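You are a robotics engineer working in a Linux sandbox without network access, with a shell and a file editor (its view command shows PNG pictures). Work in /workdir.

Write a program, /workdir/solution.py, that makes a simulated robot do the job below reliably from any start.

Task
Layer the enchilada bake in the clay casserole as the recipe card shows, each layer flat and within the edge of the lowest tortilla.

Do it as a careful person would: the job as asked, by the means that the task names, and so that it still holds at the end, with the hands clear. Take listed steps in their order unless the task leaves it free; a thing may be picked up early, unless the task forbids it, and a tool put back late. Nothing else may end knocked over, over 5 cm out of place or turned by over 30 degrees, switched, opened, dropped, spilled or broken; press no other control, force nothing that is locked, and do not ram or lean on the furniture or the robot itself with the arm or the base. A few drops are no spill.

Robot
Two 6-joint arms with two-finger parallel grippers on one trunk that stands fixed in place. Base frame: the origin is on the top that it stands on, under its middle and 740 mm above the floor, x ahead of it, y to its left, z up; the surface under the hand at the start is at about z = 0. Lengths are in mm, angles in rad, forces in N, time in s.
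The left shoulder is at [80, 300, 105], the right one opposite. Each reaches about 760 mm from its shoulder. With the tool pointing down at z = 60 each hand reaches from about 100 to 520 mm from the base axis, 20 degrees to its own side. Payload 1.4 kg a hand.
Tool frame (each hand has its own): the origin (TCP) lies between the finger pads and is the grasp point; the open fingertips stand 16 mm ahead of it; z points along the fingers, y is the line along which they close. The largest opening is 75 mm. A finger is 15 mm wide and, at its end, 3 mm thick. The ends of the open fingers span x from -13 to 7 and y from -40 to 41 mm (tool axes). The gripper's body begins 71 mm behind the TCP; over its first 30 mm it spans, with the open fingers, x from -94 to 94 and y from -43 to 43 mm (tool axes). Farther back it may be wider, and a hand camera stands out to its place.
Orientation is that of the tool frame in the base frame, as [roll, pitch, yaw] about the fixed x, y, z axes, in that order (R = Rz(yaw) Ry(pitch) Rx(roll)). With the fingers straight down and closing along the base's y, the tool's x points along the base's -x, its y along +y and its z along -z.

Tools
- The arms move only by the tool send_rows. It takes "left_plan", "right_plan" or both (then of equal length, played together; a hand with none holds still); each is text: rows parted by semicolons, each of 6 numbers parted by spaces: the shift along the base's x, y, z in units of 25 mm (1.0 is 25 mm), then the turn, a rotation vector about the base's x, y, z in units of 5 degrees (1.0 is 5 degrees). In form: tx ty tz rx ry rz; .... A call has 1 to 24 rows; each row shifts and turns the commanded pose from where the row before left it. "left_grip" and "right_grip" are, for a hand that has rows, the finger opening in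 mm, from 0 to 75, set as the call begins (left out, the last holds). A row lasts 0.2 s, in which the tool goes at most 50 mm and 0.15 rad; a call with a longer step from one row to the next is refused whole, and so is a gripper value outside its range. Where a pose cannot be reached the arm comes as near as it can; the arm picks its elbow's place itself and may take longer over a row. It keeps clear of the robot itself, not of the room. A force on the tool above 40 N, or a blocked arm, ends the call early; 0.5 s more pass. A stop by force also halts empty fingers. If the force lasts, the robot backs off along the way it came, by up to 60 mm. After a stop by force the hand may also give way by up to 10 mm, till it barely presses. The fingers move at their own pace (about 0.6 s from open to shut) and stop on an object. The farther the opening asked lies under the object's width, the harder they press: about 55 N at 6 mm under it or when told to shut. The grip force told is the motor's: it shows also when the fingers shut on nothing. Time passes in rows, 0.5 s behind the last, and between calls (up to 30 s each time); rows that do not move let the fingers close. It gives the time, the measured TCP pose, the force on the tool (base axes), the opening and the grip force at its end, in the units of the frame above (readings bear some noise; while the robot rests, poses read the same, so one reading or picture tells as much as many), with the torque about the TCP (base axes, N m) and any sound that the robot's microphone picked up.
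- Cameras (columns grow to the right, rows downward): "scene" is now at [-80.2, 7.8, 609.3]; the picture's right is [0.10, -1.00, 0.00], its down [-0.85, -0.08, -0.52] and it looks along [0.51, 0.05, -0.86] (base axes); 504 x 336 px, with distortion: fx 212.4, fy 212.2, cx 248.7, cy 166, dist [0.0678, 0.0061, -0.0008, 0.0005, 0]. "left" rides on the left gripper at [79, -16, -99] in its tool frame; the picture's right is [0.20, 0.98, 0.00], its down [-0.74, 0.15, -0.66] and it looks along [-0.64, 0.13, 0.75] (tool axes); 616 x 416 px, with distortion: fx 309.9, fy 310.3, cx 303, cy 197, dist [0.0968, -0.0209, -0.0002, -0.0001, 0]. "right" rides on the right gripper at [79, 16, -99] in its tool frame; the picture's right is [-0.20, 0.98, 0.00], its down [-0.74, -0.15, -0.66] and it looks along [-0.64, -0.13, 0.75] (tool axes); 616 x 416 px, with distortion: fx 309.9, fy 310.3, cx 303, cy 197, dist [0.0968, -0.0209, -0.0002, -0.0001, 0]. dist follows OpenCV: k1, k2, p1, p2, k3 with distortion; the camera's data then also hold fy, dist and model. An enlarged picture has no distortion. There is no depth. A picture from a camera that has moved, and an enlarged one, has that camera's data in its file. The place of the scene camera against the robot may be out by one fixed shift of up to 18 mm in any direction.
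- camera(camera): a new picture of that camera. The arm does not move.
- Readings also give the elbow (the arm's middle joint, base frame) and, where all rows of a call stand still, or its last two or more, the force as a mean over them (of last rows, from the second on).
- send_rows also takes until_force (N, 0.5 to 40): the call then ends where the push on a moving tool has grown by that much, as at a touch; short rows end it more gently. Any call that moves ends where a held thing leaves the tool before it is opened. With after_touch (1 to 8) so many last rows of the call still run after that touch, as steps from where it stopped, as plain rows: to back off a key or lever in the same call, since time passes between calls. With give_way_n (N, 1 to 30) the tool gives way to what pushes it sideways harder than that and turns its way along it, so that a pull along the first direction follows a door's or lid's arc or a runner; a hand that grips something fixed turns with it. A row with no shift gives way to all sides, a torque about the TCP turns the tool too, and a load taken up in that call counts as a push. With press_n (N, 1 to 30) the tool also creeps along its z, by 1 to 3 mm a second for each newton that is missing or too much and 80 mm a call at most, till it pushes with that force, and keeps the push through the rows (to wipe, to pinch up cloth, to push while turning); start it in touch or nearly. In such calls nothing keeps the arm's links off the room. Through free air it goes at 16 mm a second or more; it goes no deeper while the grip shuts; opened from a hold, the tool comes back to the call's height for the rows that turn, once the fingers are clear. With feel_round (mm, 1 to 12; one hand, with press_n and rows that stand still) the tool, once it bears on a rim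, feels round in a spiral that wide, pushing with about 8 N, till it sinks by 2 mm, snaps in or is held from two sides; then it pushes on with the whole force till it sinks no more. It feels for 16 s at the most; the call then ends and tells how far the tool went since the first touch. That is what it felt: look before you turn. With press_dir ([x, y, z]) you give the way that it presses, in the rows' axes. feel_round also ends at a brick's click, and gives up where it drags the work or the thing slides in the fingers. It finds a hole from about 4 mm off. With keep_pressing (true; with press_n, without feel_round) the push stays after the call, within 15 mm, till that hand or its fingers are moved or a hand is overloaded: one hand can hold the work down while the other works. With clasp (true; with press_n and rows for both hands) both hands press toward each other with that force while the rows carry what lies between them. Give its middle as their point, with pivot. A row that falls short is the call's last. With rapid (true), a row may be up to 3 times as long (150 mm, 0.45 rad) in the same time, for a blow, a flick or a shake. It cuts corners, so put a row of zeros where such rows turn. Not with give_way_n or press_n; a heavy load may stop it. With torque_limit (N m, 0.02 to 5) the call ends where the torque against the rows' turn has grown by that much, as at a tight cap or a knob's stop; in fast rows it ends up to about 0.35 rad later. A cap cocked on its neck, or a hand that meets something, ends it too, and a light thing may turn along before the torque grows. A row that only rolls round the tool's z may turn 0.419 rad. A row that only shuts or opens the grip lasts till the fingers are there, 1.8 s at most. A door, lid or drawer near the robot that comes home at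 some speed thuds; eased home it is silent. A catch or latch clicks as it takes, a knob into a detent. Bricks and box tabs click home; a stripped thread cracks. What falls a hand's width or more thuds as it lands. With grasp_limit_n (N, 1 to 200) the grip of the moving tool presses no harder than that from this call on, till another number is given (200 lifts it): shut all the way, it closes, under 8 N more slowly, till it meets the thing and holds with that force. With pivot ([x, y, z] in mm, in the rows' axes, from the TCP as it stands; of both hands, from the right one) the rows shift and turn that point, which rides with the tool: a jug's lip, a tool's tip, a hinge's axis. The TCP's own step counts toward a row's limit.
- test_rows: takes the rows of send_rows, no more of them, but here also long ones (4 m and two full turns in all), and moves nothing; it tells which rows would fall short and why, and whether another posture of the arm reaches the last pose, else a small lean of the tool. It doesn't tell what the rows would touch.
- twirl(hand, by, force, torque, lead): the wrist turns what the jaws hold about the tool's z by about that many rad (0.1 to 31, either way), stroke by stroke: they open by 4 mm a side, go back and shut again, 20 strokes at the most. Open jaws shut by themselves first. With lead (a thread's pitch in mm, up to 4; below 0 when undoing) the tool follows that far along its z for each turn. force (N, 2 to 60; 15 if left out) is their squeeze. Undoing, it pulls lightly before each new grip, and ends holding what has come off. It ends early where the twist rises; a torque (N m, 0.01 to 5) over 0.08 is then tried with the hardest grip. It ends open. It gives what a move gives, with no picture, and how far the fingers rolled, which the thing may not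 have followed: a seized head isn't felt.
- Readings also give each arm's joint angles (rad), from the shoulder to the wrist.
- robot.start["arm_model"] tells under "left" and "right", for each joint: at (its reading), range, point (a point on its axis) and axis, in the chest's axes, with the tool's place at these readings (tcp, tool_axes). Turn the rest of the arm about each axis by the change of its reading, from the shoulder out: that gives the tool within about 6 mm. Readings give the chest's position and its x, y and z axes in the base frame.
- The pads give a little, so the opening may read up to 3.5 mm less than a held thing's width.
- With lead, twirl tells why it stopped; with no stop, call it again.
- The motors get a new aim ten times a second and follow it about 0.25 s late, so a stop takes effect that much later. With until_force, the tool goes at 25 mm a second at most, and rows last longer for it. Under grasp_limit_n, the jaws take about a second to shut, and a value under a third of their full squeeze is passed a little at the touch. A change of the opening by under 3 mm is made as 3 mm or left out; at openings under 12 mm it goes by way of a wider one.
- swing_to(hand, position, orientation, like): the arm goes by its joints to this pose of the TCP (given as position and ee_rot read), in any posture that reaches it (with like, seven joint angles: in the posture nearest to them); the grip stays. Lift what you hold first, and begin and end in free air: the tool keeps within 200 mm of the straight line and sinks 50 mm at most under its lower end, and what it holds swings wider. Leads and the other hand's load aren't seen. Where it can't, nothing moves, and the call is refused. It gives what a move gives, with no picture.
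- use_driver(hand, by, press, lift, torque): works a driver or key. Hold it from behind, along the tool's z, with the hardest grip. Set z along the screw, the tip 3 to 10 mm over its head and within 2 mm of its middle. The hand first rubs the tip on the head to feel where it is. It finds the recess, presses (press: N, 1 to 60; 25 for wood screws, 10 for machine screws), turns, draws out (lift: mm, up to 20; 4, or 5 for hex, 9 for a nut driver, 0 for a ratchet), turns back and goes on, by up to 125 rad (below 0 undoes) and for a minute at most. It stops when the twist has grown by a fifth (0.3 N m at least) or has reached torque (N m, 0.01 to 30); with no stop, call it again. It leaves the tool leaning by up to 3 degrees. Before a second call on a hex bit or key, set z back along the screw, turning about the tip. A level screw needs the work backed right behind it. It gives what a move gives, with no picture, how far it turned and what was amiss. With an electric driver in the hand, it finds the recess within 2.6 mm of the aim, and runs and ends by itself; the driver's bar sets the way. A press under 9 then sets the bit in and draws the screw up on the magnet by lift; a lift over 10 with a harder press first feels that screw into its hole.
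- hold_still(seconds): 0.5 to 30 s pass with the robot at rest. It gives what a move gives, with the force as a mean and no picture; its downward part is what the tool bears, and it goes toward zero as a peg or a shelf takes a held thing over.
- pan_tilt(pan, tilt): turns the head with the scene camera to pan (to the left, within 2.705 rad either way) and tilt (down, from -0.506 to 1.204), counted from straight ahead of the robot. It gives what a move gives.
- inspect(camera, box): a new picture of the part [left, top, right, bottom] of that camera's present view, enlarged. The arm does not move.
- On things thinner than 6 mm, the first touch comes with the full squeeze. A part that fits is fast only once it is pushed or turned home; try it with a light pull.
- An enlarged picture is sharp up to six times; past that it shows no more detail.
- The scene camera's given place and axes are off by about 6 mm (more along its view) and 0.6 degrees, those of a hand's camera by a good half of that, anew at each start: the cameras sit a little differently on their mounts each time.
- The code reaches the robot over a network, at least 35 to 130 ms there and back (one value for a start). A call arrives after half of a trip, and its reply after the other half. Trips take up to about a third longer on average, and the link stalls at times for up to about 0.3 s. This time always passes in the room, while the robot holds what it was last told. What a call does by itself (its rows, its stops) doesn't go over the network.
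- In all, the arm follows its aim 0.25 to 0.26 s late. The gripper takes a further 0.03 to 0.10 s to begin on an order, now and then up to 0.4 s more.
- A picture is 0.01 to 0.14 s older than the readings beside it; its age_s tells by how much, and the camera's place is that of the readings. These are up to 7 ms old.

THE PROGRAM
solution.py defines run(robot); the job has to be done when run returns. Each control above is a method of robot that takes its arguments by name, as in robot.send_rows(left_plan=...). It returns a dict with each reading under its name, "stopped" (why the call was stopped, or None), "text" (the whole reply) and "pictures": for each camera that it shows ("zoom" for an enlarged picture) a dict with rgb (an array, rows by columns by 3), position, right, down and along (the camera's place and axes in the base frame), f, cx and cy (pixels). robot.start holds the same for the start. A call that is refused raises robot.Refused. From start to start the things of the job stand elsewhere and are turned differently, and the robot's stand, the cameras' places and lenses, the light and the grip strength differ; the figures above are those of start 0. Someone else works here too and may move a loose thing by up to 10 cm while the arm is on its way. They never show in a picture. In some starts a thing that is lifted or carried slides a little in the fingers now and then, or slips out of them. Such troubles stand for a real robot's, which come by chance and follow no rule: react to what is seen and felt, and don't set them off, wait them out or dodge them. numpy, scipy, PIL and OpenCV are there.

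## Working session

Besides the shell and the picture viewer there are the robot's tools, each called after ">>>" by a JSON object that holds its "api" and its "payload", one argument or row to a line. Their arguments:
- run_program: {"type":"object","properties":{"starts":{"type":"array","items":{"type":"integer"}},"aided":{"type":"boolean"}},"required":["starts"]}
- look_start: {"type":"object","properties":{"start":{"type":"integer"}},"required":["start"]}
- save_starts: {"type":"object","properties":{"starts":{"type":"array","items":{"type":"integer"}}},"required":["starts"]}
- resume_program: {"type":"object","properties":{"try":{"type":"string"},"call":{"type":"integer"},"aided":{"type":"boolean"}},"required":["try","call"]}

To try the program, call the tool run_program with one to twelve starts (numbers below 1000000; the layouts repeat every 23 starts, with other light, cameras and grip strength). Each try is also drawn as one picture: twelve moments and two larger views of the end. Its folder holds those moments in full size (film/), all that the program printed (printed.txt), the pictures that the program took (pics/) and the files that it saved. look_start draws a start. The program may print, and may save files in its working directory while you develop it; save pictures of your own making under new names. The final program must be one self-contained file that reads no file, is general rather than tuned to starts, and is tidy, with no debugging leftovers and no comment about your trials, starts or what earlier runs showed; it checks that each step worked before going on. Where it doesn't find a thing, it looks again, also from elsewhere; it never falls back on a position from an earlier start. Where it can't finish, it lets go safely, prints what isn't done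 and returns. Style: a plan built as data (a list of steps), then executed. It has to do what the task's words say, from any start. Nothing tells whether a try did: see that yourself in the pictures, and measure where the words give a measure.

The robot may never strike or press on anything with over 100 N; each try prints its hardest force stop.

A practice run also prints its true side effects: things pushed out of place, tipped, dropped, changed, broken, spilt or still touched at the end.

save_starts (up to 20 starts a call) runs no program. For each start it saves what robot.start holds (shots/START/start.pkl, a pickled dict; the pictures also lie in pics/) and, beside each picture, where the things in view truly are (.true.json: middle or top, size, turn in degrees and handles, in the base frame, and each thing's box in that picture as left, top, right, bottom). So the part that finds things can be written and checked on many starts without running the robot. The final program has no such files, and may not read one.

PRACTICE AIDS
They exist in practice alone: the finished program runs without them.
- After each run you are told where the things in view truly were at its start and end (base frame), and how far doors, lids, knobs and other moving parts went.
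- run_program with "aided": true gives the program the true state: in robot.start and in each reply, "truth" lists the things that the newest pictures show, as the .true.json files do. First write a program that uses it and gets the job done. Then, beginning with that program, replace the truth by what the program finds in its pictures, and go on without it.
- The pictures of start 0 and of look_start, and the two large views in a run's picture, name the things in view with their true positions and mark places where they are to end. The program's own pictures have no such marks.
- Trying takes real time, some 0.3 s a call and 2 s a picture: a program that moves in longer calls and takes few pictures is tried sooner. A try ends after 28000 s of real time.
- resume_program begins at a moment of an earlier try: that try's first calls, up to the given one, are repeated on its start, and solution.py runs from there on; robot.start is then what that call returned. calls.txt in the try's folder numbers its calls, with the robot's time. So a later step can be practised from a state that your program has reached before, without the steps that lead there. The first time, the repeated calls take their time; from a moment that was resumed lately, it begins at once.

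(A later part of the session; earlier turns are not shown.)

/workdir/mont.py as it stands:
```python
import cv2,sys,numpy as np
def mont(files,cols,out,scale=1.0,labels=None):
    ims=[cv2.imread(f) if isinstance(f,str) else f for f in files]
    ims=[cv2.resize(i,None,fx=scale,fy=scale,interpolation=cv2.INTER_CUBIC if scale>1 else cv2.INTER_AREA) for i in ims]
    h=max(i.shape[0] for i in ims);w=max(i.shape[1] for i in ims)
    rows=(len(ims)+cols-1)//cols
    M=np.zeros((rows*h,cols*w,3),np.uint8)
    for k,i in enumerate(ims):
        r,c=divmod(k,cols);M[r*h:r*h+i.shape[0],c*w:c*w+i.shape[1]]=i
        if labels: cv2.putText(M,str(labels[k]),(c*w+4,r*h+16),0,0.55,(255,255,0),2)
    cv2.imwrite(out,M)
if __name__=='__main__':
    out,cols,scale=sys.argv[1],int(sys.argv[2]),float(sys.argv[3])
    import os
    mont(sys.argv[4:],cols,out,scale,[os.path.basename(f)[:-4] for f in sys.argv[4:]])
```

View /workdir/tmp/m0.png

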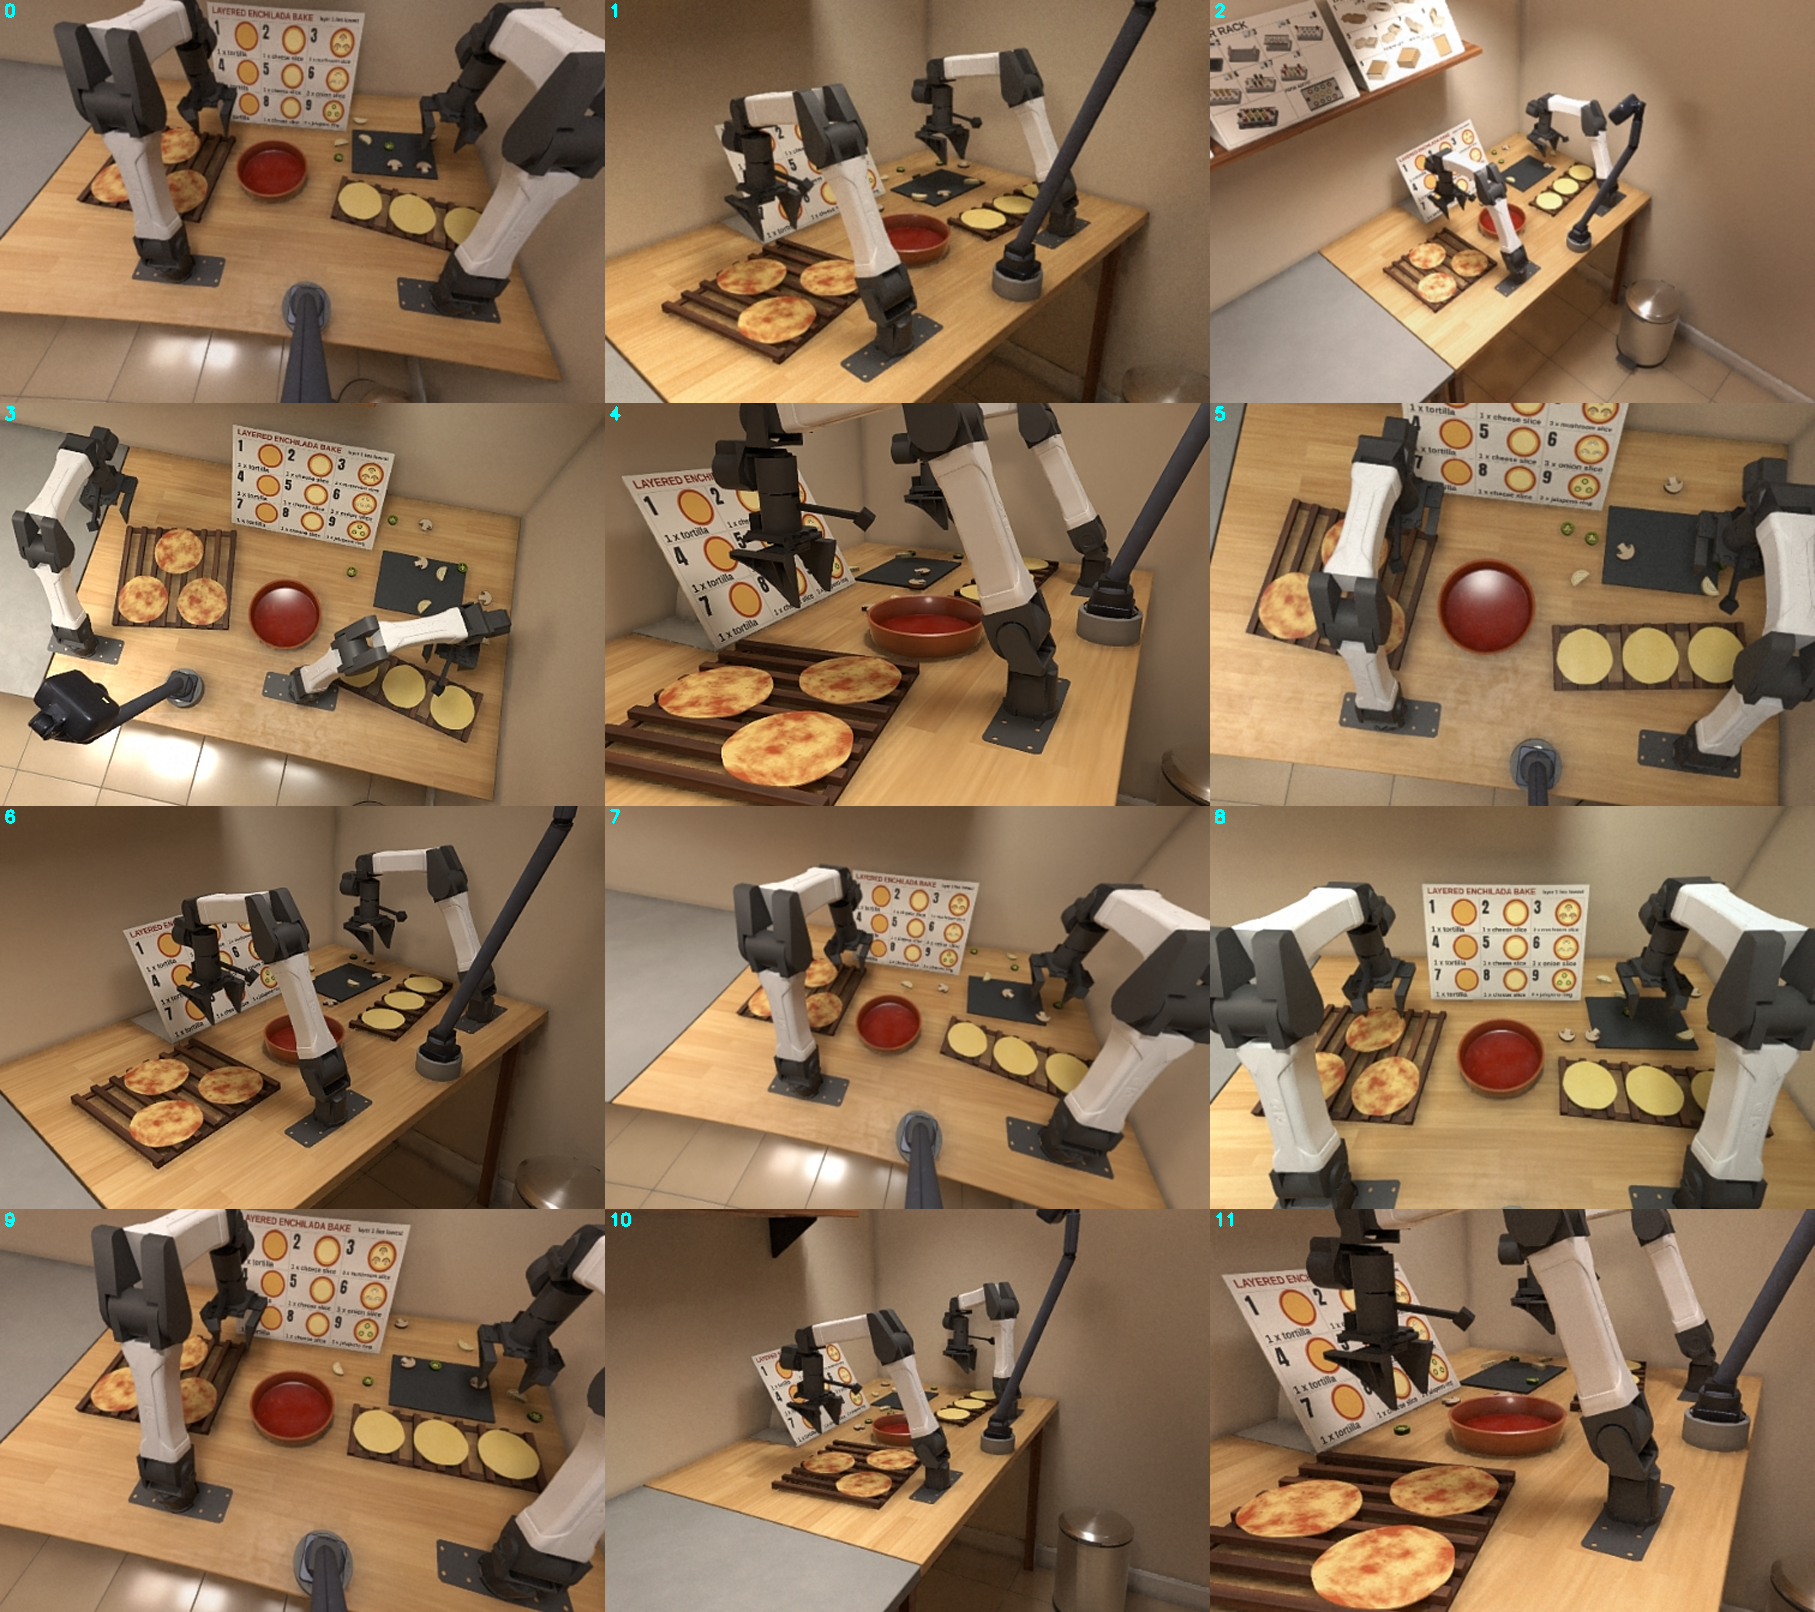

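View /workdir/tmp/m1.png

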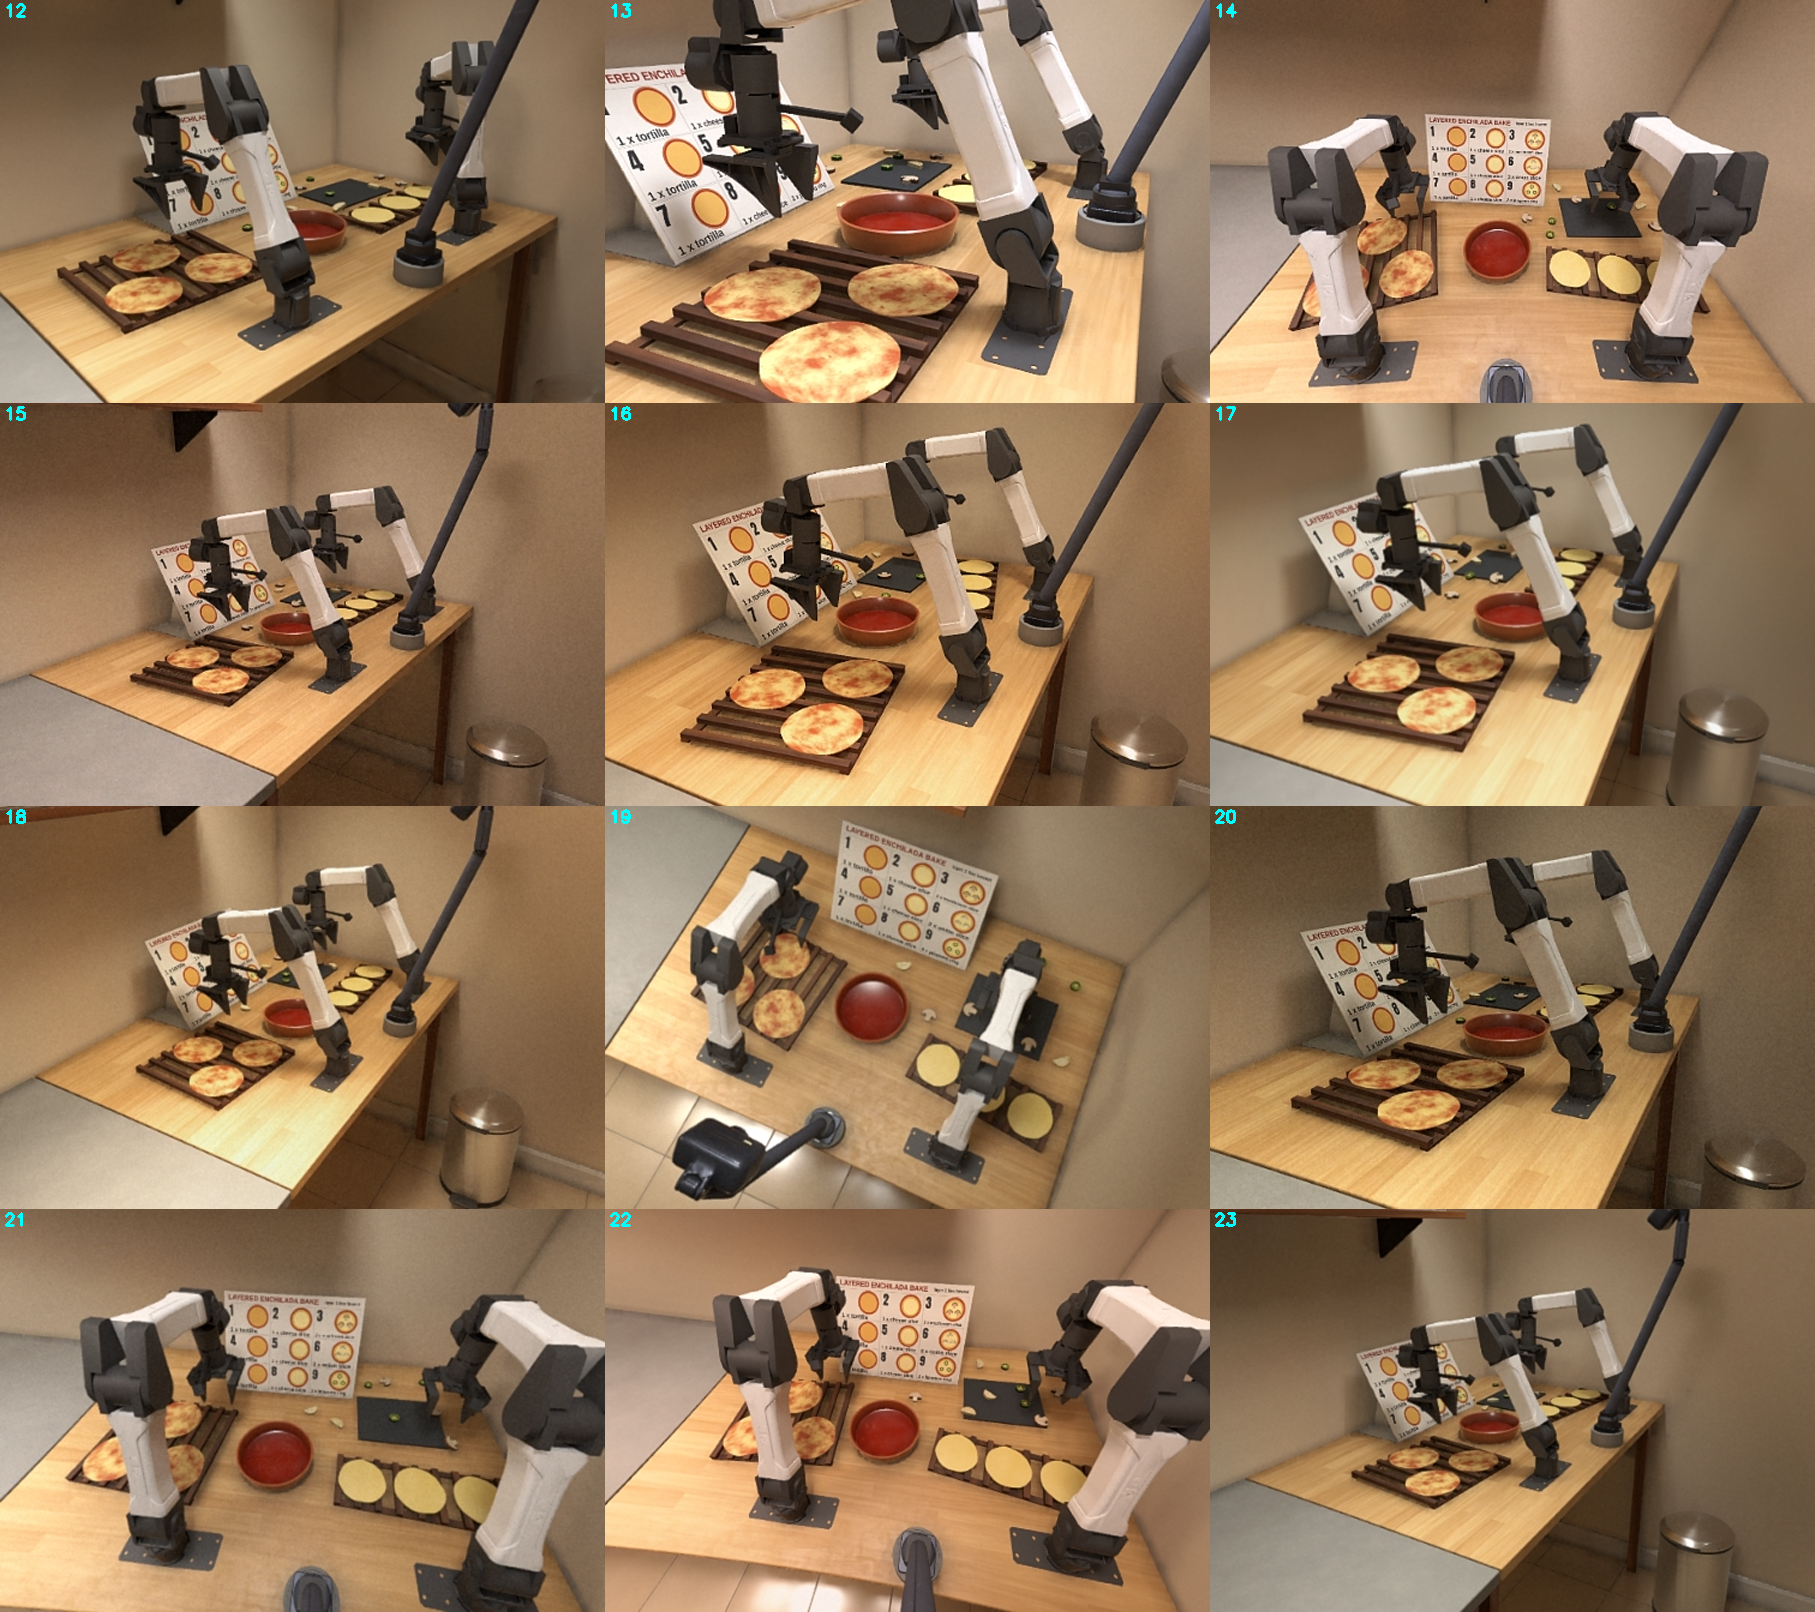

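```bash
cd /workdir; python3 -c "
import json,pickle,numpy as np
for i in range(40):
    T={}
    for c in ['scene','left','right']:
        for t in json.load(open(f'shots/{i}/pics/000_{c}.true.json'))['things']:
            T[(t['name'],tuple(t['centre']))]=t
    d=pickle.load(open(f'shots/{i}/start.pkl','rb'))
    p=d['pictures']['scene']
    print(i,'cam',p['position'],'f',p['f'],p['rgb'].shape,d.get('head pan, tilt'),'L',d['left_position'],'R',d['right_position'])
    if i<24:
      s=''
      for n in ['clay casserole','sauced tortilla','cheese slice','mushroom slice','onion slice','jalapeno ring']:
        s+='  '+n.split()[0][:4]+':'+' '.join('(%d,%d)'%k[1][:2] for k in T if k[0]==n)
      print(s, [k for k in T if k[0] not in ['clay casserole','sauced tortilla','cheese slice','mushroom slice','onion slice','jalapeno ring']])
"
```

```text
0 cam [-80.2   7.8 609.3] f 212.4 (336, 504, 3) [0.098, 1.028] L [397.4, 295.0, 107.8] R [396.9, -295.1, 119.2]
  clay:(352,129)  sauc:(258,362) (273,527) (413,432)  chee:(282,-118) (256,-248) (230,-377)  mush:(544,-336) (414,-219) (414,-299)  onio:(511,-141) (596,-124) (498,-63)  jala:(436,-59) (622,-341) (487,-208) []
1 cam [-485.9  852.5  627.2] f 447.7 (336, 504, 3) None L [397.6, 295.7, 113.3] R [397.4, -295.6, 119.3]
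  clay:(284,20)  sauc:(287,246) (253,408) (415,357)  chee:(222,-195) (213,-327) (203,-459)  mush:(490,-79) (406,-265) (527,-517)  onio:(444,-200) (634,-253) (410,-401)  jala:(651,-343) (597,-478) (563,-321) []
2 cam [-838.2 1345.5 1528.4] f 447.7 (336, 504, 3) None L [396.6, 295.5, 130.4] R [396.1, -294.9, 125.7]
  clay:(305,124)  sauc:(237,381) (237,547) (385,464)  chee:(248,-117) (259,-249) (270,-380)  mush:(424,-320) (463,76) (682,-308)  onio:(569,-408) (477,-427) (477,-123)  jala:(620,-206) (489,-54) (697,-238) []
3 cam [-156.  -354.2 1441.1] f 447.7 (336, 504, 3) None L [397.9, 295.6, 123.0] R [188.8, -629.4, 119.0]
  clay:(252,-216)  sauc:(245,19) (217,182) (377,125)  chee:(155,-436) (127,-565) (99,-694)  mush:(422,-748) (611,-557) (487,-560)  onio:(467,-618) (304,-752) (362,-583)  jala:(423,-372) (609,-460) (496,-675) []
4 cam [-60.2 921.4 358.9] f 447.7 (336, 504, 3) None L [395.2, 295.1, 112.6] R [398.8, -295.4, 119.0]
  clay:(276,140)  sauc:(292,360) (269,525) (427,463)  chee:(237,-86) (226,-350)  mush:(402,-103) (420,67) (429,-192)  onio:(544,-323) (612,-166)  jala:(416,-402) (546,-383) [('filling board', (471.0, -219.0, 4.0)), ('square slatted rack', (354.0, 453.0, 9.0)), ('long slatted rack', (232.0, -218.0, 9.0))]
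5 cam [  97.9   68.  1115.2] f 447.7 (336, 504, 3) None L [397.1, 295.0, 112.6] R [396.6, -295.4, 119.3]
  clay:(298,135)  sauc:(233,364) (254,529) (391,428)  chee:(223,-76) (241,-207) (260,-337)  mush:(456,-140) (541,-303) (621,-233)  onio:(397,-317) (391,-48) (488,-414)  jala:(495,-15) (480,-68) (454,-341) []
6 cam [-530.   961.5  697. ] f 447.7 (336, 504, 3) None L [396.6, 294.7, 112.7] R [396.9, -295.1, 119.3]
  clay:(292,139)  sauc:(272,386) (261,551) (414,478)  chee:(219,-84) (242,-214) (265,-344)  mush:(407,-307) (400,-77) (517,-404)  onio:(621,-225) (431,-211) (540,-144)  jala:(586,-404) [('filling board', (472.0, -227.0, 4.0)), ('long slatted rack', (242.0, -214.0, 9.0))]
7 cam [-73.5  17.6 617.9] f 184.5 (336, 504, 3) [0.201, 0.927] L [396.2, 294.6, 112.7] R [396.4, -295.3, 119.1]
  clay:(279,139)  sauc:(287,370) (294,536) (438,447)  chee:(277,-101) (253,-231) (230,-361)  mush:(409,-328) (473,-11) (486,-230)  onio:(467,117) (554,-164) (695,-259)  jala:(477,-389) (635,-268) (702,-115) []
8 cam [-63.    2.3 629.5] f 254.9 (336, 504, 3) [0.023, 0.803] L [396.7, 295.0, 113.3] R [397.5, -296.1, 119.6]
  clay:(343,31)  sauc:(271,275) (282,441) (424,348)  chee:(278,-163) (268,-295) (259,-426)  mush:(416,-196) (421,-133) (579,-499)  onio:(635,-268) (417,-419) (564,-304)  jala:(494,-301) (453,-500) [('square slatted rack', (350.0, 353.0, 9.0))]
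9 cam [-77.6  18.4 613.6] f 245.1 (336, 504, 3) [0.22, 0.977] L [398.2, 295.5, 114.6] R [397.1, -295.5, 119.0]
  clay:(310,129)  sauc:(276,382) (273,548) (422,468)  chee:(293,-78) (295,-210) (298,-342)  mush:(694,-117) (491,-308) (526,-138)  onio:(481,-400) (468,43) (629,-289)  jala:(422,-425) (446,-42) (530,-208) []
10 cam [-445.1 1436.2  612.2] f 447.7 (336, 504, 3) None L [393.4, 295.6, 113.2] R [260.1, -475.0, 118.2]
  clay:(300,29)  sauc:(223,244) (210,409) (364,339)  chee:(221,-192) (210,-324) (199,-455)  mush:(460,33) (433,-246) (646,-469)  onio:(487,-177) (558,-387) (604,-317)  jala:(464,-31) (434,-502) [('square slatted rack', (290.0, 332.0, 9.0))]
11 cam [-70.2 903.8 345.8] f 447.7 (336, 504, 3) None L [395.7, 295.4, 112.5] R [396.6, -295.2, 118.7]
  clay:(316,133)  sauc:(284,378) (248,540) (411,491)  chee:(238,-241) (265,-370)  mush:(419,-55) (496,27)  onio:(439,-298) (572,-278) (472,-400)  jala:(486,201) (398,-160) (546,-372) [('filling board', (471.0, -219.0, 4.0)), ('long slatted rack', (238.0, -240.0, 9.0))]
12 cam [-549.9  872.9  520.9] f 447.7 (336, 504, 3) None L [397.5, 295.8, 124.6] R [256.4, -483.2, 122.5]
  clay:(302,25)  sauc:(296,286) (300,452) (446,366)  chee:(266,-189) (275,-321) (284,-453)  mush:(602,-250) (505,-528) (407,-513)  onio:(475,-99) (387,-188) (433,-411)  jala:(453,82) (477,-253) (649,-344) []
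13 cam [-33.4 885.3 350.5] f 447.7 (336, 504, 3) None L [395.4, 295.0, 106.8] R [397.6, -295.5, 119.7]
  clay:(318,118)  sauc:(218,320) (220,486) (367,401)  chee:(265,-87) (241,-350)  mush:(448,-404) (414,-147) (637,-171)  onio:(576,-398) (461,37) (450,-275)  jala:(505,-223) (677,-282) (529,-337) [('filling board', (471.0, -219.0, 4.0))]
14 cam [-62.3  -0.  630.4] f 192.6 (336, 504, 3) [0.0, 0.794] L [397.6, 294.9, 106.0] R [395.2, -295.3, 125.4]
  clay:(321,26)  sauc:(255,273) (218,435) (380,387)  chee:(265,-181) (249,-312) (233,-443)  mush:(461,-73) (427,-499) (543,-261)  onio:(620,-205) (617,-372) (520,-485)  jala:(447,-159) (389,-145) (507,-378) []
15 cam [-563.8 1408.9  619.9] f 447.7 (336, 504, 3) None L [398.5, 294.9, 111.9] R [398.3, -295.0, 118.9]
  clay:(325,127)  sauc:(291,350) (271,515) (428,449)  chee:(273,-87) (266,-219) (259,-351)  mush:(478,160) (474,-118) (678,-298)  onio:(439,-330) (633,-234) (450,-384)  jala:(437,-212) (541,-277) [('filling board', (471.0, -247.0, 4.0))]
16 cam [-212.6 1161.1  595.3] f 447.7 (336, 504, 3) None L [395.9, 295.4, 117.3] R [397.8, -295.1, 119.2]
  clay:(359,134)  sauc:(274,371) (245,535) (406,479)  chee:(208,-84) (242,-212) (276,-339)  mush:(496,-158) (534,-398) (682,-184)  onio:(568,-161) (618,-336) (502,-15)  jala:(433,-393) (430,-41) (395,-197) []
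17 cam [-176.2 1223.3  596.8] f 447.7 (336, 504, 3) None L [397.0, 294.4, 113.1] R [398.5, -295.1, 119.1]
  clay:(261,132)  sauc:(262,373) (243,538) (400,473)  chee:(241,-110) (244,-242) (248,-374)  mush:(413,-97) (480,51) (616,-194)  onio:(445,-316) (536,-207) (399,-297)  jala:(497,-90) (678,-330) (523,-393) []
18 cam [-484.3 1419.   822.7] f 447.7 (336, 504, 3) None L [397.4, 295.4, 111.7] R [398.9, -295.3, 118.7]
  clay:(297,130)  sauc:(284,357) (298,523) (439,427)  chee:(238,-77) (243,-209) (247,-341)  mush:(463,-333) (557,-394) (644,-316)  onio:(495,129) (399,-334) (634,-205)  jala:(483,-117) (515,-167) (466,-241) []
19 cam [ -69.4 -248.1 1412.1] f 447.7 (336, 504, 3) None L [396.3, 294.7, 112.8] R [397.8, -295.0, 119.1]
  clay:(336,25)  sauc:(225,250) (244,415) (381,316)  chee:(265,-200) (251,-332) (237,-463)  mush:(443,-221) (386,-123) (414,-399)  onio:(492,-2) (406,-496) (474,-359)  jala:(522,-353) (660,-354) (628,-463) []
20 cam [-211.8 1196.1  465.2] f 447.7 (336, 504, 3) None L [397.3, 294.6, 112.2] R [396.8, -295.5, 119.0]
  clay:(310,131)  sauc:(276,353) (287,519) (429,426)  chee:(251,-90) (243,-222) (235,-354)  mush:(406,-413) (491,-354) (420,-201)  onio:(553,-150) (653,-195)  jala:(481,49) (484,-130) (566,-401) [('filling board', (471.0, -219.0, 4.0))]
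21 cam [-66.3  12.5 625.9] f 218.8 (336, 504, 3) [0.133, 0.841] L [396.2, 295.5, 111.2] R [399.2, -295.4, 118.8]
  clay:(295,123)  sauc:(228,367) (244,532) (383,436)  chee:(252,-102) (246,-234) (240,-366)  mush:(640,-195) (512,-325) (399,-347)  onio:(474,43) (439,-39)  jala:(651,-321) (617,-138) (470,-205) [('filling board', (471.0, -219.0, 4.0))]
22 cam [-71.3  13.6 619.6] f 204.9 (336, 504, 3) [0.152, 0.908] L [397.8, 295.5, 112.2] R [396.6, -295.2, 119.1]
  clay:(295,127)  sauc:(243,331) (231,497) (385,425)  chee:(255,-78) (234,-209) (213,-339)  mush:(529,-398) (401,-321) (447,57)  onio:(480,-176) (637,-159) (408,-113)  jala:(461,-285) (525,-279) (636,-245) []
23 cam [-514.  1500.5  658. ] f 447.7 (336, 504, 3) None L [397.4, 295.2, 107.9] R [396.5, -295.5, 119.1]
  clay:(352,129)  sauc:(258,362) (273,527) (413,432)  chee:(282,-118) (256,-248) (230,-377)  mush:(544,-336) (414,-219) (414,-299)  onio:(511,-141) (498,-63)  jala:(622,-341) (487,-208) [('filling board', (471.0, -219.0, 4.0)), ('square slatted rack', (339.0, 439.0, 9.0))]
24 cam [-64.7  -7.1 627.3] f 229.7 (336, 504, 3) [-0.073, 0.826] L [397.4, 295.8, 113.5] R [397.5, -295.8, 119.2]
25 cam [-77.   14.7 613.4] f 245.5 (336, 504, 3) [0.176, 0.979] L [396.6, 295.6, 130.4] R [395.8, -294.9, 125.4]
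26 cam [-293.1  461.5  548.1] f 410.8 (336, 504, 3) None L [397.4, 295.5, 122.9] R [188.9, -629.3, 119.1]
27 cam [-68.2  15.4 623.7] f 225.9 (336, 504, 3) [0.166, 0.862] L [395.2, 295.2, 112.6] R [398.5, -295.6, 119.3]
28 cam [-180.6 1204.8  523.3] f 447.7 (336, 504, 3) None L [396.7, 295.1, 112.8] R [396.9, -295.7, 119.5]
29 cam [-348.7 1158.6  577.2] f 447.7 (336, 504, 3) None L [396.5, 294.8, 112.6] R [397.4, -295.2, 119.4]
30 cam [-69.6   9.2 621. ] f 253.7 (336, 504, 3) [0.101, 0.894] L [396.1, 294.5, 112.7] R [396.5, -295.2, 119.2]
31 cam [-306.5  645.8 1143. ] f 444.9 (336, 504, 3) None L [396.7, 295.3, 113.3] R [397.9, -296.1, 119.3]
32 cam [-505.9 1405.7  737.3] f 447.7 (336, 504, 3) None L [398.6, 295.4, 114.8] R [397.2, -295.6, 118.9]
33 cam [-206.5  505.1 1270.2] f 447.7 (336, 504, 3) None L [393.5, 295.4, 113.2] R [259.9, -475.1, 118.2]
34 cam [-128.2  857.3  409.2] f 440.6 (336, 504, 3) None L [395.2, 295.4, 112.3] R [396.6, -295.2, 118.9]
35 cam [-446.  1453.3  517.3] f 447.7 (336, 504, 3) None L [397.5, 295.6, 124.7] R [256.6, -483.3, 122.6]
36 cam [-734.4 1206.1  751.6] f 447.7 (336, 504, 3) None L [396.0, 295.0, 106.7] R [397.6, -295.4, 119.6]
37 cam [-69.1   7.1 621.4] f 186.3 (336, 504, 3) [0.079, 0.888] L [397.5, 294.7, 105.8] R [395.3, -295.2, 125.3]
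38 cam [-610.2 1406.8  510.3] f 447.7 (336, 504, 3) None L [398.2, 295.0, 112.1] R [398.5, -295.0, 118.9]
39 cam [-358.6 1126.1  412.8] f 447.7 (336, 504, 3) None L [396.0, 295.4, 117.0] R [397.8, -295.1, 119.3]
```

```bash
cd /workdir; python3 -c "
import json,pickle,numpy as np
for L in range(23):
    T={}
    for i in (L,L+23):
      if i>=40: continue
      for c in ['scene','left','right']:
        for t in json.load(open(f'shots/{i}/pics/000_{c}.true.json'))['things']:
            T[(t['name'],tuple(t['centre']))]=t
    for k,t in T.items():
        if k[0] not in ['clay casserole','sauced tortilla','cheese slice','mushroom slice','onion slice','jalapeno ring']: print(L,t)
"; cat runs/002_start1/pics/000_scene.json; ls runs runs/*
```

```text
0 {'name': 'filling board', 'centre': [471.0, -219.0, 4.0], 'size': [240.0, 175.0, 8.0], 'yaw': -90.0, 'tilt': 0, 'foot_top_z': [0.0, 8.0], 'box': [229, -24, 644, 249]}
0 {'name': 'square slatted rack', 'centre': [339.0, 439.0, 9.0], 'size': [320.0, 300.0, 18.0], 'yaw': -95.0, 'tilt': 0, 'foot_top_z': [0.0, 18.0]}
1 {'name': 'square slatted rack', 'centre': [343.0, 342.0, 9.0], 'size': [320.0, 300.0, 18.0], 'yaw': -78.0, 'tilt': 0, 'foot_top_z': [0.0, 18.0]}
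3 {'name': 'long slatted rack', 'centre': [127.0, -565.0, 9.0], 'size': [390.0, 135.0, 18.0], 'yaw': -102.0, 'tilt': 0, 'foot_top_z': [0.0, 18.0], 'box': [34, -35, 645, 80]}
4 {'name': 'filling board', 'centre': [471.0, -219.0, 4.0], 'size': [240.0, 175.0, 8.0], 'yaw': -90.0, 'tilt': 0, 'foot_top_z': [0.0, 8.0], 'box': [238, -10, 643, 256]}
4 {'name': 'square slatted rack', 'centre': [354.0, 453.0, 9.0], 'size': [320.0, 300.0, 18.0], 'yaw': -82.0, 'tilt': 0, 'foot_top_z': [0.0, 18.0]}
4 {'name': 'long slatted rack', 'centre': [232.0, -218.0, 9.0], 'size': [390.0, 135.0, 18.0], 'yaw': -92.0, 'tilt': 0, 'foot_top_z': [0.0, 18.0]}
5 {'name': 'filling board', 'centre': [471.0, -219.0, 4.0], 'size': [240.0, 175.0, 8.0], 'yaw': -90.0, 'tilt': 0, 'foot_top_z': [0.0, 8.0], 'box': [236, -23, 641, 251]}
6 {'name': 'filling board', 'centre': [472.0, -227.0, 4.0], 'size': [240.0, 175.0, 8.0], 'yaw': -90.0, 'tilt': 0, 'foot_top_z': [0.0, 8.0], 'box': [219, -16, 628, 255]}
6 {'name': 'long slatted rack', 'centre': [242.0, -214.0, 9.0], 'size': [390.0, 135.0, 18.0], 'yaw': -80.0, 'tilt': 0, 'foot_top_z': [0.0, 18.0], 'box': [64, -30, 224, 37]}
8 {'name': 'square slatted rack', 'centre': [350.0, 353.0, 9.0], 'size': [320.0, 300.0, 18.0], 'yaw': -94.0, 'tilt': 0, 'foot_top_z': [0.0, 18.0]}
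9 {'name': 'filling board', 'centre': [471.0, -219.0, 4.0], 'size': [240.0, 175.0, 8.0], 'yaw': -90.0, 'tilt': 0, 'foot_top_z': [0.0, 8.0], 'box': [230, -20, 644, 255]}
9 {'name': 'long slatted rack', 'centre': [295.0, -210.0, 9.0], 'size': [390.0, 135.0, 18.0], 'yaw': -89.0, 'tilt': 0, 'foot_top_z': [0.0, 18.0], 'box': [52, -31, 483, 64]}
10 {'name': 'square slatted rack', 'centre': [290.0, 332.0, 9.0], 'size': [320.0, 300.0, 18.0], 'yaw': -85.0, 'tilt': 0, 'foot_top_z': [0.0, 18.0]}
11 {'name': 'filling board', 'centre': [471.0, -219.0, 4.0], 'size': [240.0, 175.0, 8.0], 'yaw': -90.0, 'tilt': 0, 'foot_top_z': [0.0, 8.0], 'box': [235, 15, 643, 256]}
11 {'name': 'long slatted rack', 'centre': [238.0, -240.0, 9.0], 'size': [390.0, 135.0, 18.0], 'yaw': -78.0, 'tilt': 0, 'foot_top_z': [0.0, 18.0], 'box': [47, -31, 195, 23]}
12 {'name': 'square slatted rack', 'centre': [372.0, 367.0, 9.0], 'size': [320.0, 300.0, 18.0], 'yaw': -91.0, 'tilt': 0, 'foot_top_z': [0.0, 18.0]}
12 {'name': 'long slatted rack', 'centre': [275.0, -321.0, 9.0], 'size': [390.0, 135.0, 18.0], 'yaw': -86.0, 'tilt': 0, 'foot_top_z': [0.0, 18.0], 'box': [247, -35, 645, 201]}
12 {'name': 'filling board', 'centre': [471.0, -319.0, 4.0], 'size': [240.0, 175.0, 8.0], 'yaw': -90.0, 'tilt': 0, 'foot_top_z': [0.0, 8.0], 'box': [381, 178, 640, 306]}
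12 {'name': 'recipe card', 'centre': [641.0, 26.0, 133.0], 'size': [420.0, 193.0, 265.0], 'yaw': -90.0, 'tilt': 0, 'foot_top_z': [0.0, 265.0], 'box': [553, 278, 642, 365]}
13 {'name': 'filling board', 'centre': [471.0, -219.0, 4.0], 'size': [240.0, 175.0, 8.0], 'yaw': -90.0, 'tilt': 0, 'foot_top_z': [0.0, 8.0], 'box': [237, -7, 644, 264]}
13 {'name': 'square slatted rack', 'centre': [293.0, 402.0, 9.0], 'size': [320.0, 300.0, 18.0], 'yaw': -91.0, 'tilt': 0, 'foot_top_z': [0.0, 18.0]}
15 {'name': 'filling board', 'centre': [471.0, -247.0, 4.0], 'size': [240.0, 175.0, 8.0], 'yaw': -89.0, 'tilt': 0, 'foot_top_z': [0.0, 8.0], 'box': [191, 6, 575, 272]}
16 {'name': 'filling board', 'centre': [471.0, -219.0, 4.0], 'size': [240.0, 175.0, 8.0], 'yaw': -90.0, 'tilt': 0, 'foot_top_z': [0.0, 8.0], 'box': [230, 3, 638, 262]}
16 {'name': 'long slatted rack', 'centre': [242.0, -212.0, 9.0], 'size': [390.0, 135.0, 18.0], 'yaw': -75.0, 'tilt': 0, 'foot_top_z': [0.0, 18.0], 'box': [75, -30, 286, 61]}
20 {'name': 'filling board', 'centre': [471.0, -219.0, 4.0], 'size': [240.0, 175.0, 8.0], 'yaw': -90.0, 'tilt': 0, 'foot_top_z': [0.0, 8.0], 'box': [228, 1, 633, 251]}
21 {'name': 'filling board', 'centre': [471.0, -219.0, 4.0], 'size': [240.0, 175.0, 8.0], 'yaw': -90.0, 'tilt': 0, 'foot_top_z': [0.0, 8.0], 'box': [229, -26, 645, 265]}
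{"position": [-485.9, 852.5, 627.2], "right": [-0.7267, -0.687, 0.0], "down": [-0.2763, 0.2923, -0.9156], "along": [0.629, -0.6653, -0.4022], "f": 447.7, "cx": 248.7, "cy": 166.0, "fy": 447.2, "dist": [0.0678, 0.0061, -0.0008, 0.0005, 0], "model": "radial", "age_s": 0.052}runs:
002_start1

runs/002_start1:
pics
```

```bash
cd /workdir; python3 -c "
from mont import *
r=[0,1,2,3,5,8]
mont([f'shots/{i}/pics/000_{c}.png' for i in r for c in ['left','right']],4,f'tmp/m0.png',0.8,[i for i in r for c in 'lr'])
"
```

```text
(no output)
```

View /workdir/tmp/m0.png

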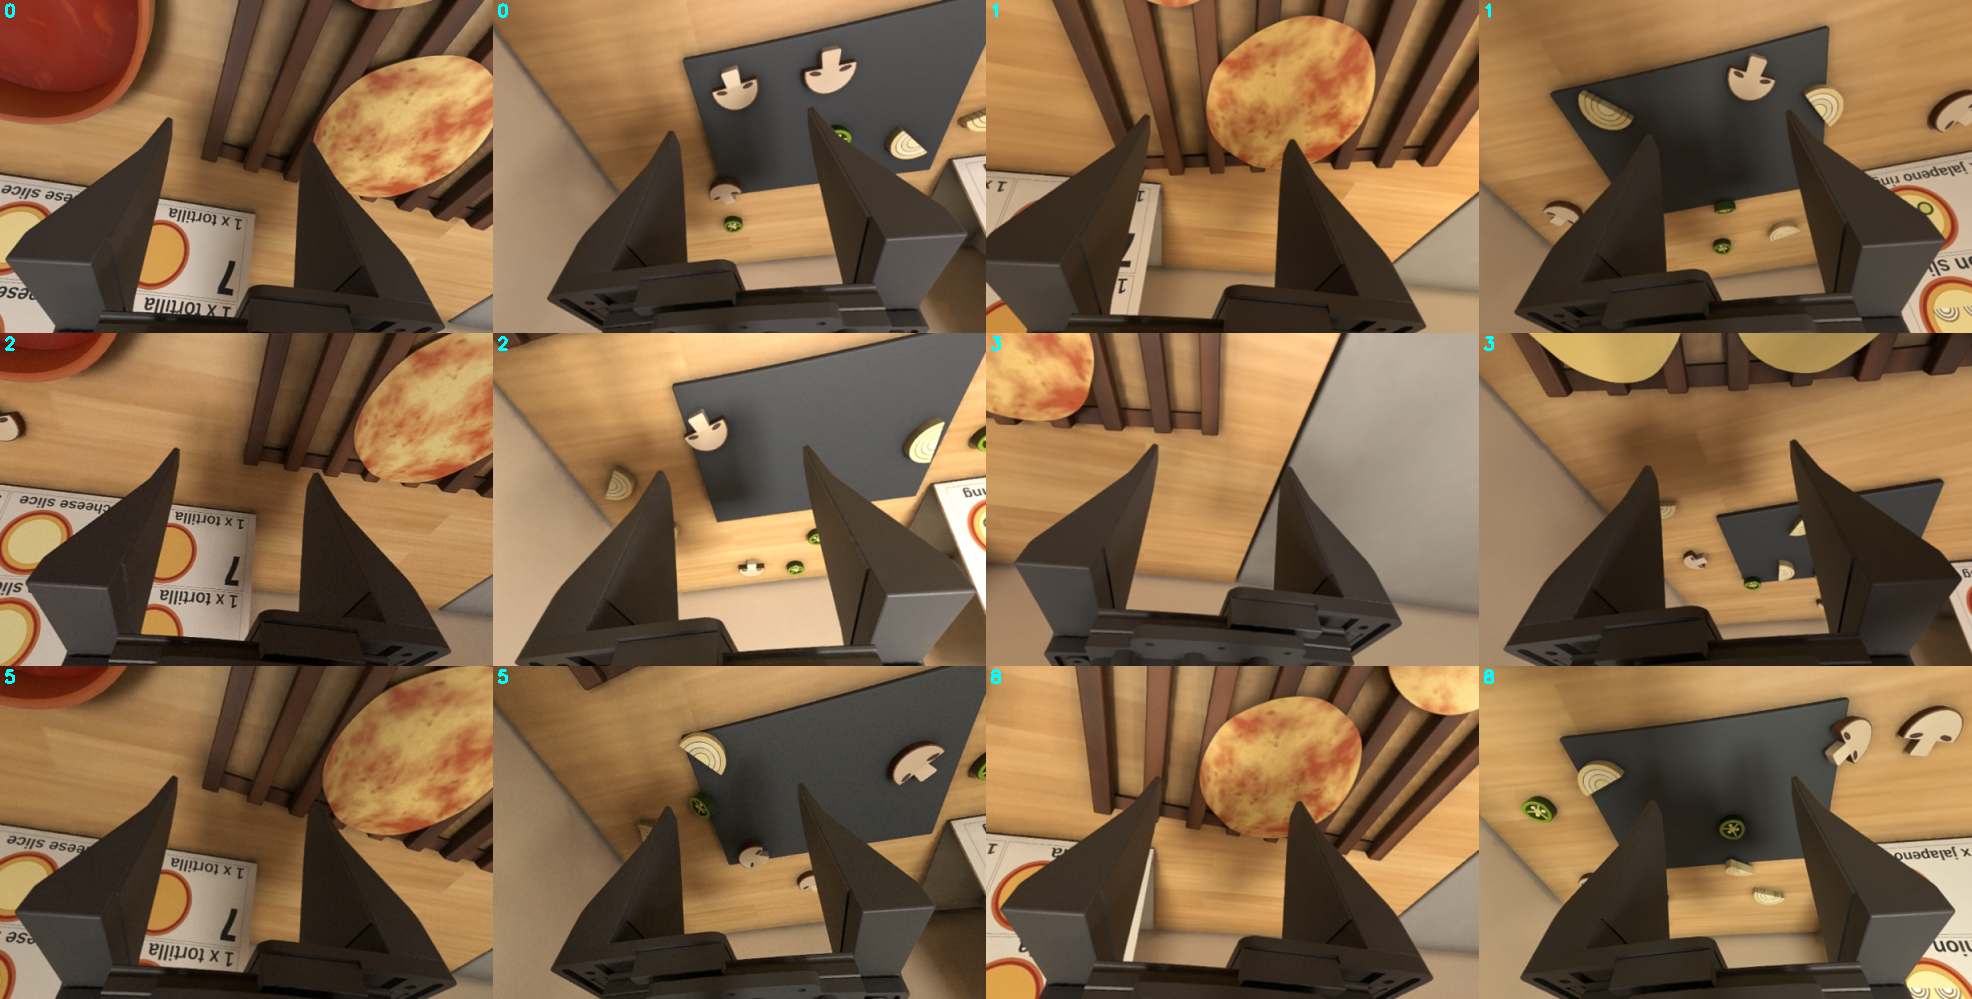

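```bash
cd /workdir; cat > solution.py <<'E'
def run(robot):
    r=robot.inspect(camera='scene',box=[170,0,310,112])
    print(r['text'])
    print({k:v for k,v in r['pictures']['zoom'].items() if k!='rgb'}, r['pictures']['zoom']['rgb'].shape)
    r=robot.inspect(camera='scene',box=[270,140,410,230])
    r=robot.inspect(camera='scene',box=[186,108,266,176])
    r=robot.inspect(camera='scene',box=[60,90,200,200])
    r=robot.send_rows(left_plan='0 0 1 0 0 0;0 0 1 0 0 0',right_plan='0 0 1 0 0 0;0 0 1 0 0 0')
    print(r['text']); print(r.keys(), r['pictures'].keys())
    r=robot.test_rows(right_plan='12 0 -6 0 0 0')
    print(r)
    r=robot.test_rows(right_plan='0 12 -6 0 0 0')
    print(r)
    r=robot.hold_still(seconds=1)
    print(r)
    print(dir(robot))
E
```

```text
(no output)
```

>>> {"api": "run_program", "payload": {
  "starts": [0]
}}

```text
start 0: the program ran to its end; ended at 3 s after 8 calls; force stops 0; side effects: none; picture: runs/004_start0/film.png
truly, at the start (base frame, mm): sauced tortilla middle [258.0, 362.0, 19.0], its own corners [[303.0, 310.0, 18.0], [311.0, 406.0, 19.0], [214.0, 415.0, 19.0], [206.0, 317.0, 19.0]], 100% lying open; sauced tortilla middle [273.0, 527.0, 19.0], its own corners [[338.0, 505.0, 19.0], [295.0, 592.0, 19.0], [207.0, 550.0, 19.0], [250.0, 461.0, 19.0]], 100% lying open; sauced tortilla middle [413.0, 432.0, 19.0], its own corners [[481.0, 447.0, 19.0], [399.0, 499.0, 19.0], [347.0, 418.0, 19.0], [428.0, 364.0, 19.0]], 100% lying open; cheese slice middle [282.0, -118.0, 19.0], its own corners [[313.0, -165.0, 19.0], [328.0, -87.0, 19.0], [251.0, -72.0, 19.0], [235.0, -150.0, 19.0]], 100% lying open; cheese slice middle [256.0, -248.0, 19.0], its own corners [[303.0, -278.0, 19.0], [285.0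, -201.0, 19.0], [208.0, -218.0, 19.0], [225.0, -296.0, 19.0]], 100% lying open; cheese slice middle [230.0, -377.0, 19.0], its own corners [[286.0, -385.0, 19.0], [238.0, -323.0, 19.0], [175.0, -369.0, 19.0], [221.0, -433.0, 19.0]], 100% lying open; mushroom slice middle [544.0, -336.0, 13.0], turned 103.0 degrees; mushroom slice middle [414.0, -219.0, 13.0], turned -90.0 degrees; mushroom slice middle [414.0, -299.0, 13.0], turned -83.0 degrees; onion slice middle [511.0, -141.0, 13.0], turned -139.0 degrees; onion slice middle [596.0, -124.0, 5.0], turned 88.0 degrees; onion slice middle [498.0, -63.0, 5.0], turned -70.0 degrees; jalapeno ring middle [436.0, -59.0, 5.0], turned 172.0 degrees; jalapeno ring middle [622.0, -341.0, 5.0], turned 172.0 degrees; jalapeno ring middle [487.0, -208.0, 13.0], turned -179.0 degrees; clay casserole middle [352.0, 129.0, 22.0], turned -96.0 degrees
truly, at the end (base frame, mm): sauced tortilla middle [258.0, 362.0, 19.0], its own corners [[303.0, 310.0, 18.0], [311.0, 406.0, 19.0], [214.0, 415.0, 19.0], [206.0, 317.0, 19.0]], 100% lying open; sauced tortilla middle [273.0, 527.0, 19.0], its own corners [[338.0, 505.0, 19.0], [295.0, 592.0, 19.0], [207.0, 550.0, 19.0], [250.0, 461.0, 19.0]], 100% lying open; sauced tortilla middle [413.0, 432.0, 19.0], its own corners [[481.0, 447.0, 19.0], [399.0, 499.0, 19.0], [347.0, 418.0, 19.0], [428.0, 364.0, 19.0]], 100% lying open; cheese slice middle [282.0, -118.0, 19.0], its own corners [[313.0, -165.0, 19.0], [328.0, -87.0, 19.0], [251.0, -72.0, 19.0], [235.0, -150.0, 19.0]], 100% lying open; cheese slice middle [256.0, -248.0, 19.0], its own corners [[303.0, -278.0, 19.0], [285.0, -201.0, 19.0], [208.0, -218.0, 19.0], [225.0, -296.0, 19.0]], 100% lying open; cheese slice middle [230.0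, -377.0, 19.0], its own corners [[286.0, -385.0, 19.0], [238.0, -323.0, 19.0], [175.0, -369.0, 19.0], [221.0, -433.0, 19.0]], 100% lying open; mushroom slice middle [544.0, -336.0, 13.0], turned 103.0 degrees; mushroom slice middle [414.0, -219.0, 13.0], turned -90.0 degrees; mushroom slice middle [414.0, -299.0, 13.0], turned -83.0 degrees; onion slice middle [511.0, -141.0, 13.0], turned -139.0 degrees; onion slice middle [596.0, -124.0, 5.0], turned 88.0 degrees; onion slice middle [498.0, -63.0, 5.0], turned -70.0 degrees; jalapeno ring middle [436.0, -59.0, 5.0], turned 172.0 degrees; jalapeno ring middle [622.0, -341.0, 5.0], turned 172.0 degrees; jalapeno ring middle [487.0, -208.0, 13.0], turned -179.0 degrees; clay casserole middle [352.0, 129.0, 22.0], turned -96.0 degrees
nd would fall short': 'row 1 (row 1: joint 4 at its end (1 is at the shoulder); short by 300.0 mm and 0.0 rad; no clear posture reaches the last pose from here)', 'pictures': {}}
{'stopped': None, 'text': 'every row is in reach', 'every row is in reach': '', 'pictures': {}}
{'stopped': None, 'text': 'time: 3.1\nleft_position: [405.1, 294.2, 150.5]\nleft_ee_rot: [-3.131, 0.035, -3.14]\nleft_wrist_force: [-4.1, 0.1, -3.3]\nleft_mean force: [-4.83, -0.04, -2.62]\nleft_ft_torque: [-0.02, -0.23, -0.01]\nleft_gripper_width: 75.1\nleft_gripper_force: 0.0\nleft_joint angles: [0.01, 0.443, 0.0, 1.175, 1.491, 1.56, 0.012]\nleft_elbow: [193.0, 298.8, 343.9]\nright_position: [396.4, -295.0, 145.9]\nright_ee_rot: [3.135, -0.023, -3.141]\nright_wrist_force: [-4.8, -0.1, -2.5]\nright_mean force: [-4.16, 0.13, -2.04]\nright_ft_torque: [0.03, -0.04, 0.0]\nright_gripper_width: 75.1\nright_gripper_force: 0.0\nright_joint angles: [0.009, 0.461, 0.0, 1.176, 1.527, 1.562, 0.01]\nright_elbow: [197.0, -298.9, 340.9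]\nchest position: [0.1, -0.1, 105.2]\nchest axes: [[1.0, 0.0, 0.0], [0.0, 1.0, 0.0], [0.0, 0.0, 1.0]]\nhead pan, tilt: [0.098, 1.028]', 'time': 3.1, 'left_position': [405.1, 294.2, 150.5], 'left_ee_rot': [-3.131, 0.035, -3.14], 'left_wrist_force': [-4.1, 0.1, -3.3], 'left_mean force': [-4.83, -0.04, -2.62], 'left_ft_torque': [-0.02, -0.23, -0.01], 'left_gripper_width': 75.1, 'left_gripper_force': 0.0, 'left_joint angles': [0.01, 0.443, 0.0, 1.175, 1.491, 1.56, 0.012], 'left_elbow': [193.0, 298.8, 343.9], 'right_position': [396.4, -295.0, 145.9], 'right_ee_rot': [3.135, -0.023, -3.141], 'right_wrist_force': [-4.8, -0.1, -2.5], 'right_mean force': [-4.16, 0.13, -2.04], 'right_ft_torque': [0.03, -0.04, 0.0], 'right_gripper_width': 75.1, 'right_gripper_force': 0.0, 'right_joint angles': [0.009, 0.461, 0.0, 1.176, 1.527, 1.562, 0.01], 'right_elbow': [197.0, -298.9, 340.9], 'chest position': [0.1, -0.1, 105.2], 'chest axes': [[1.0, 0.0, 0.0], [0.0, 1.0, 0.0], [0.0, 0.0, 1.0]], 'head pan, tilt': [0.098, 1.028], 'pictures': {}}
['Refused', '__class__', '__delattr__', '__dict__', '__dir__', '__doc__', '__eq__', '__firstlineno__', '__format__', '__ge__', '__getattr__', '__getattribute__', '__getstate__', '__gt__', '__hash__', '__init__', '__init_subclass__', '__le__', '__lt__', '__module__', '__ne__', '__new__', '__reduce__', '__reduce_ex__', '__repr__', '__setattr__', '__sizeof__', '__static_attributes__', '__str__', '__subclasshook__', '__weakref__', '_answer', '_n', 'start']
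```

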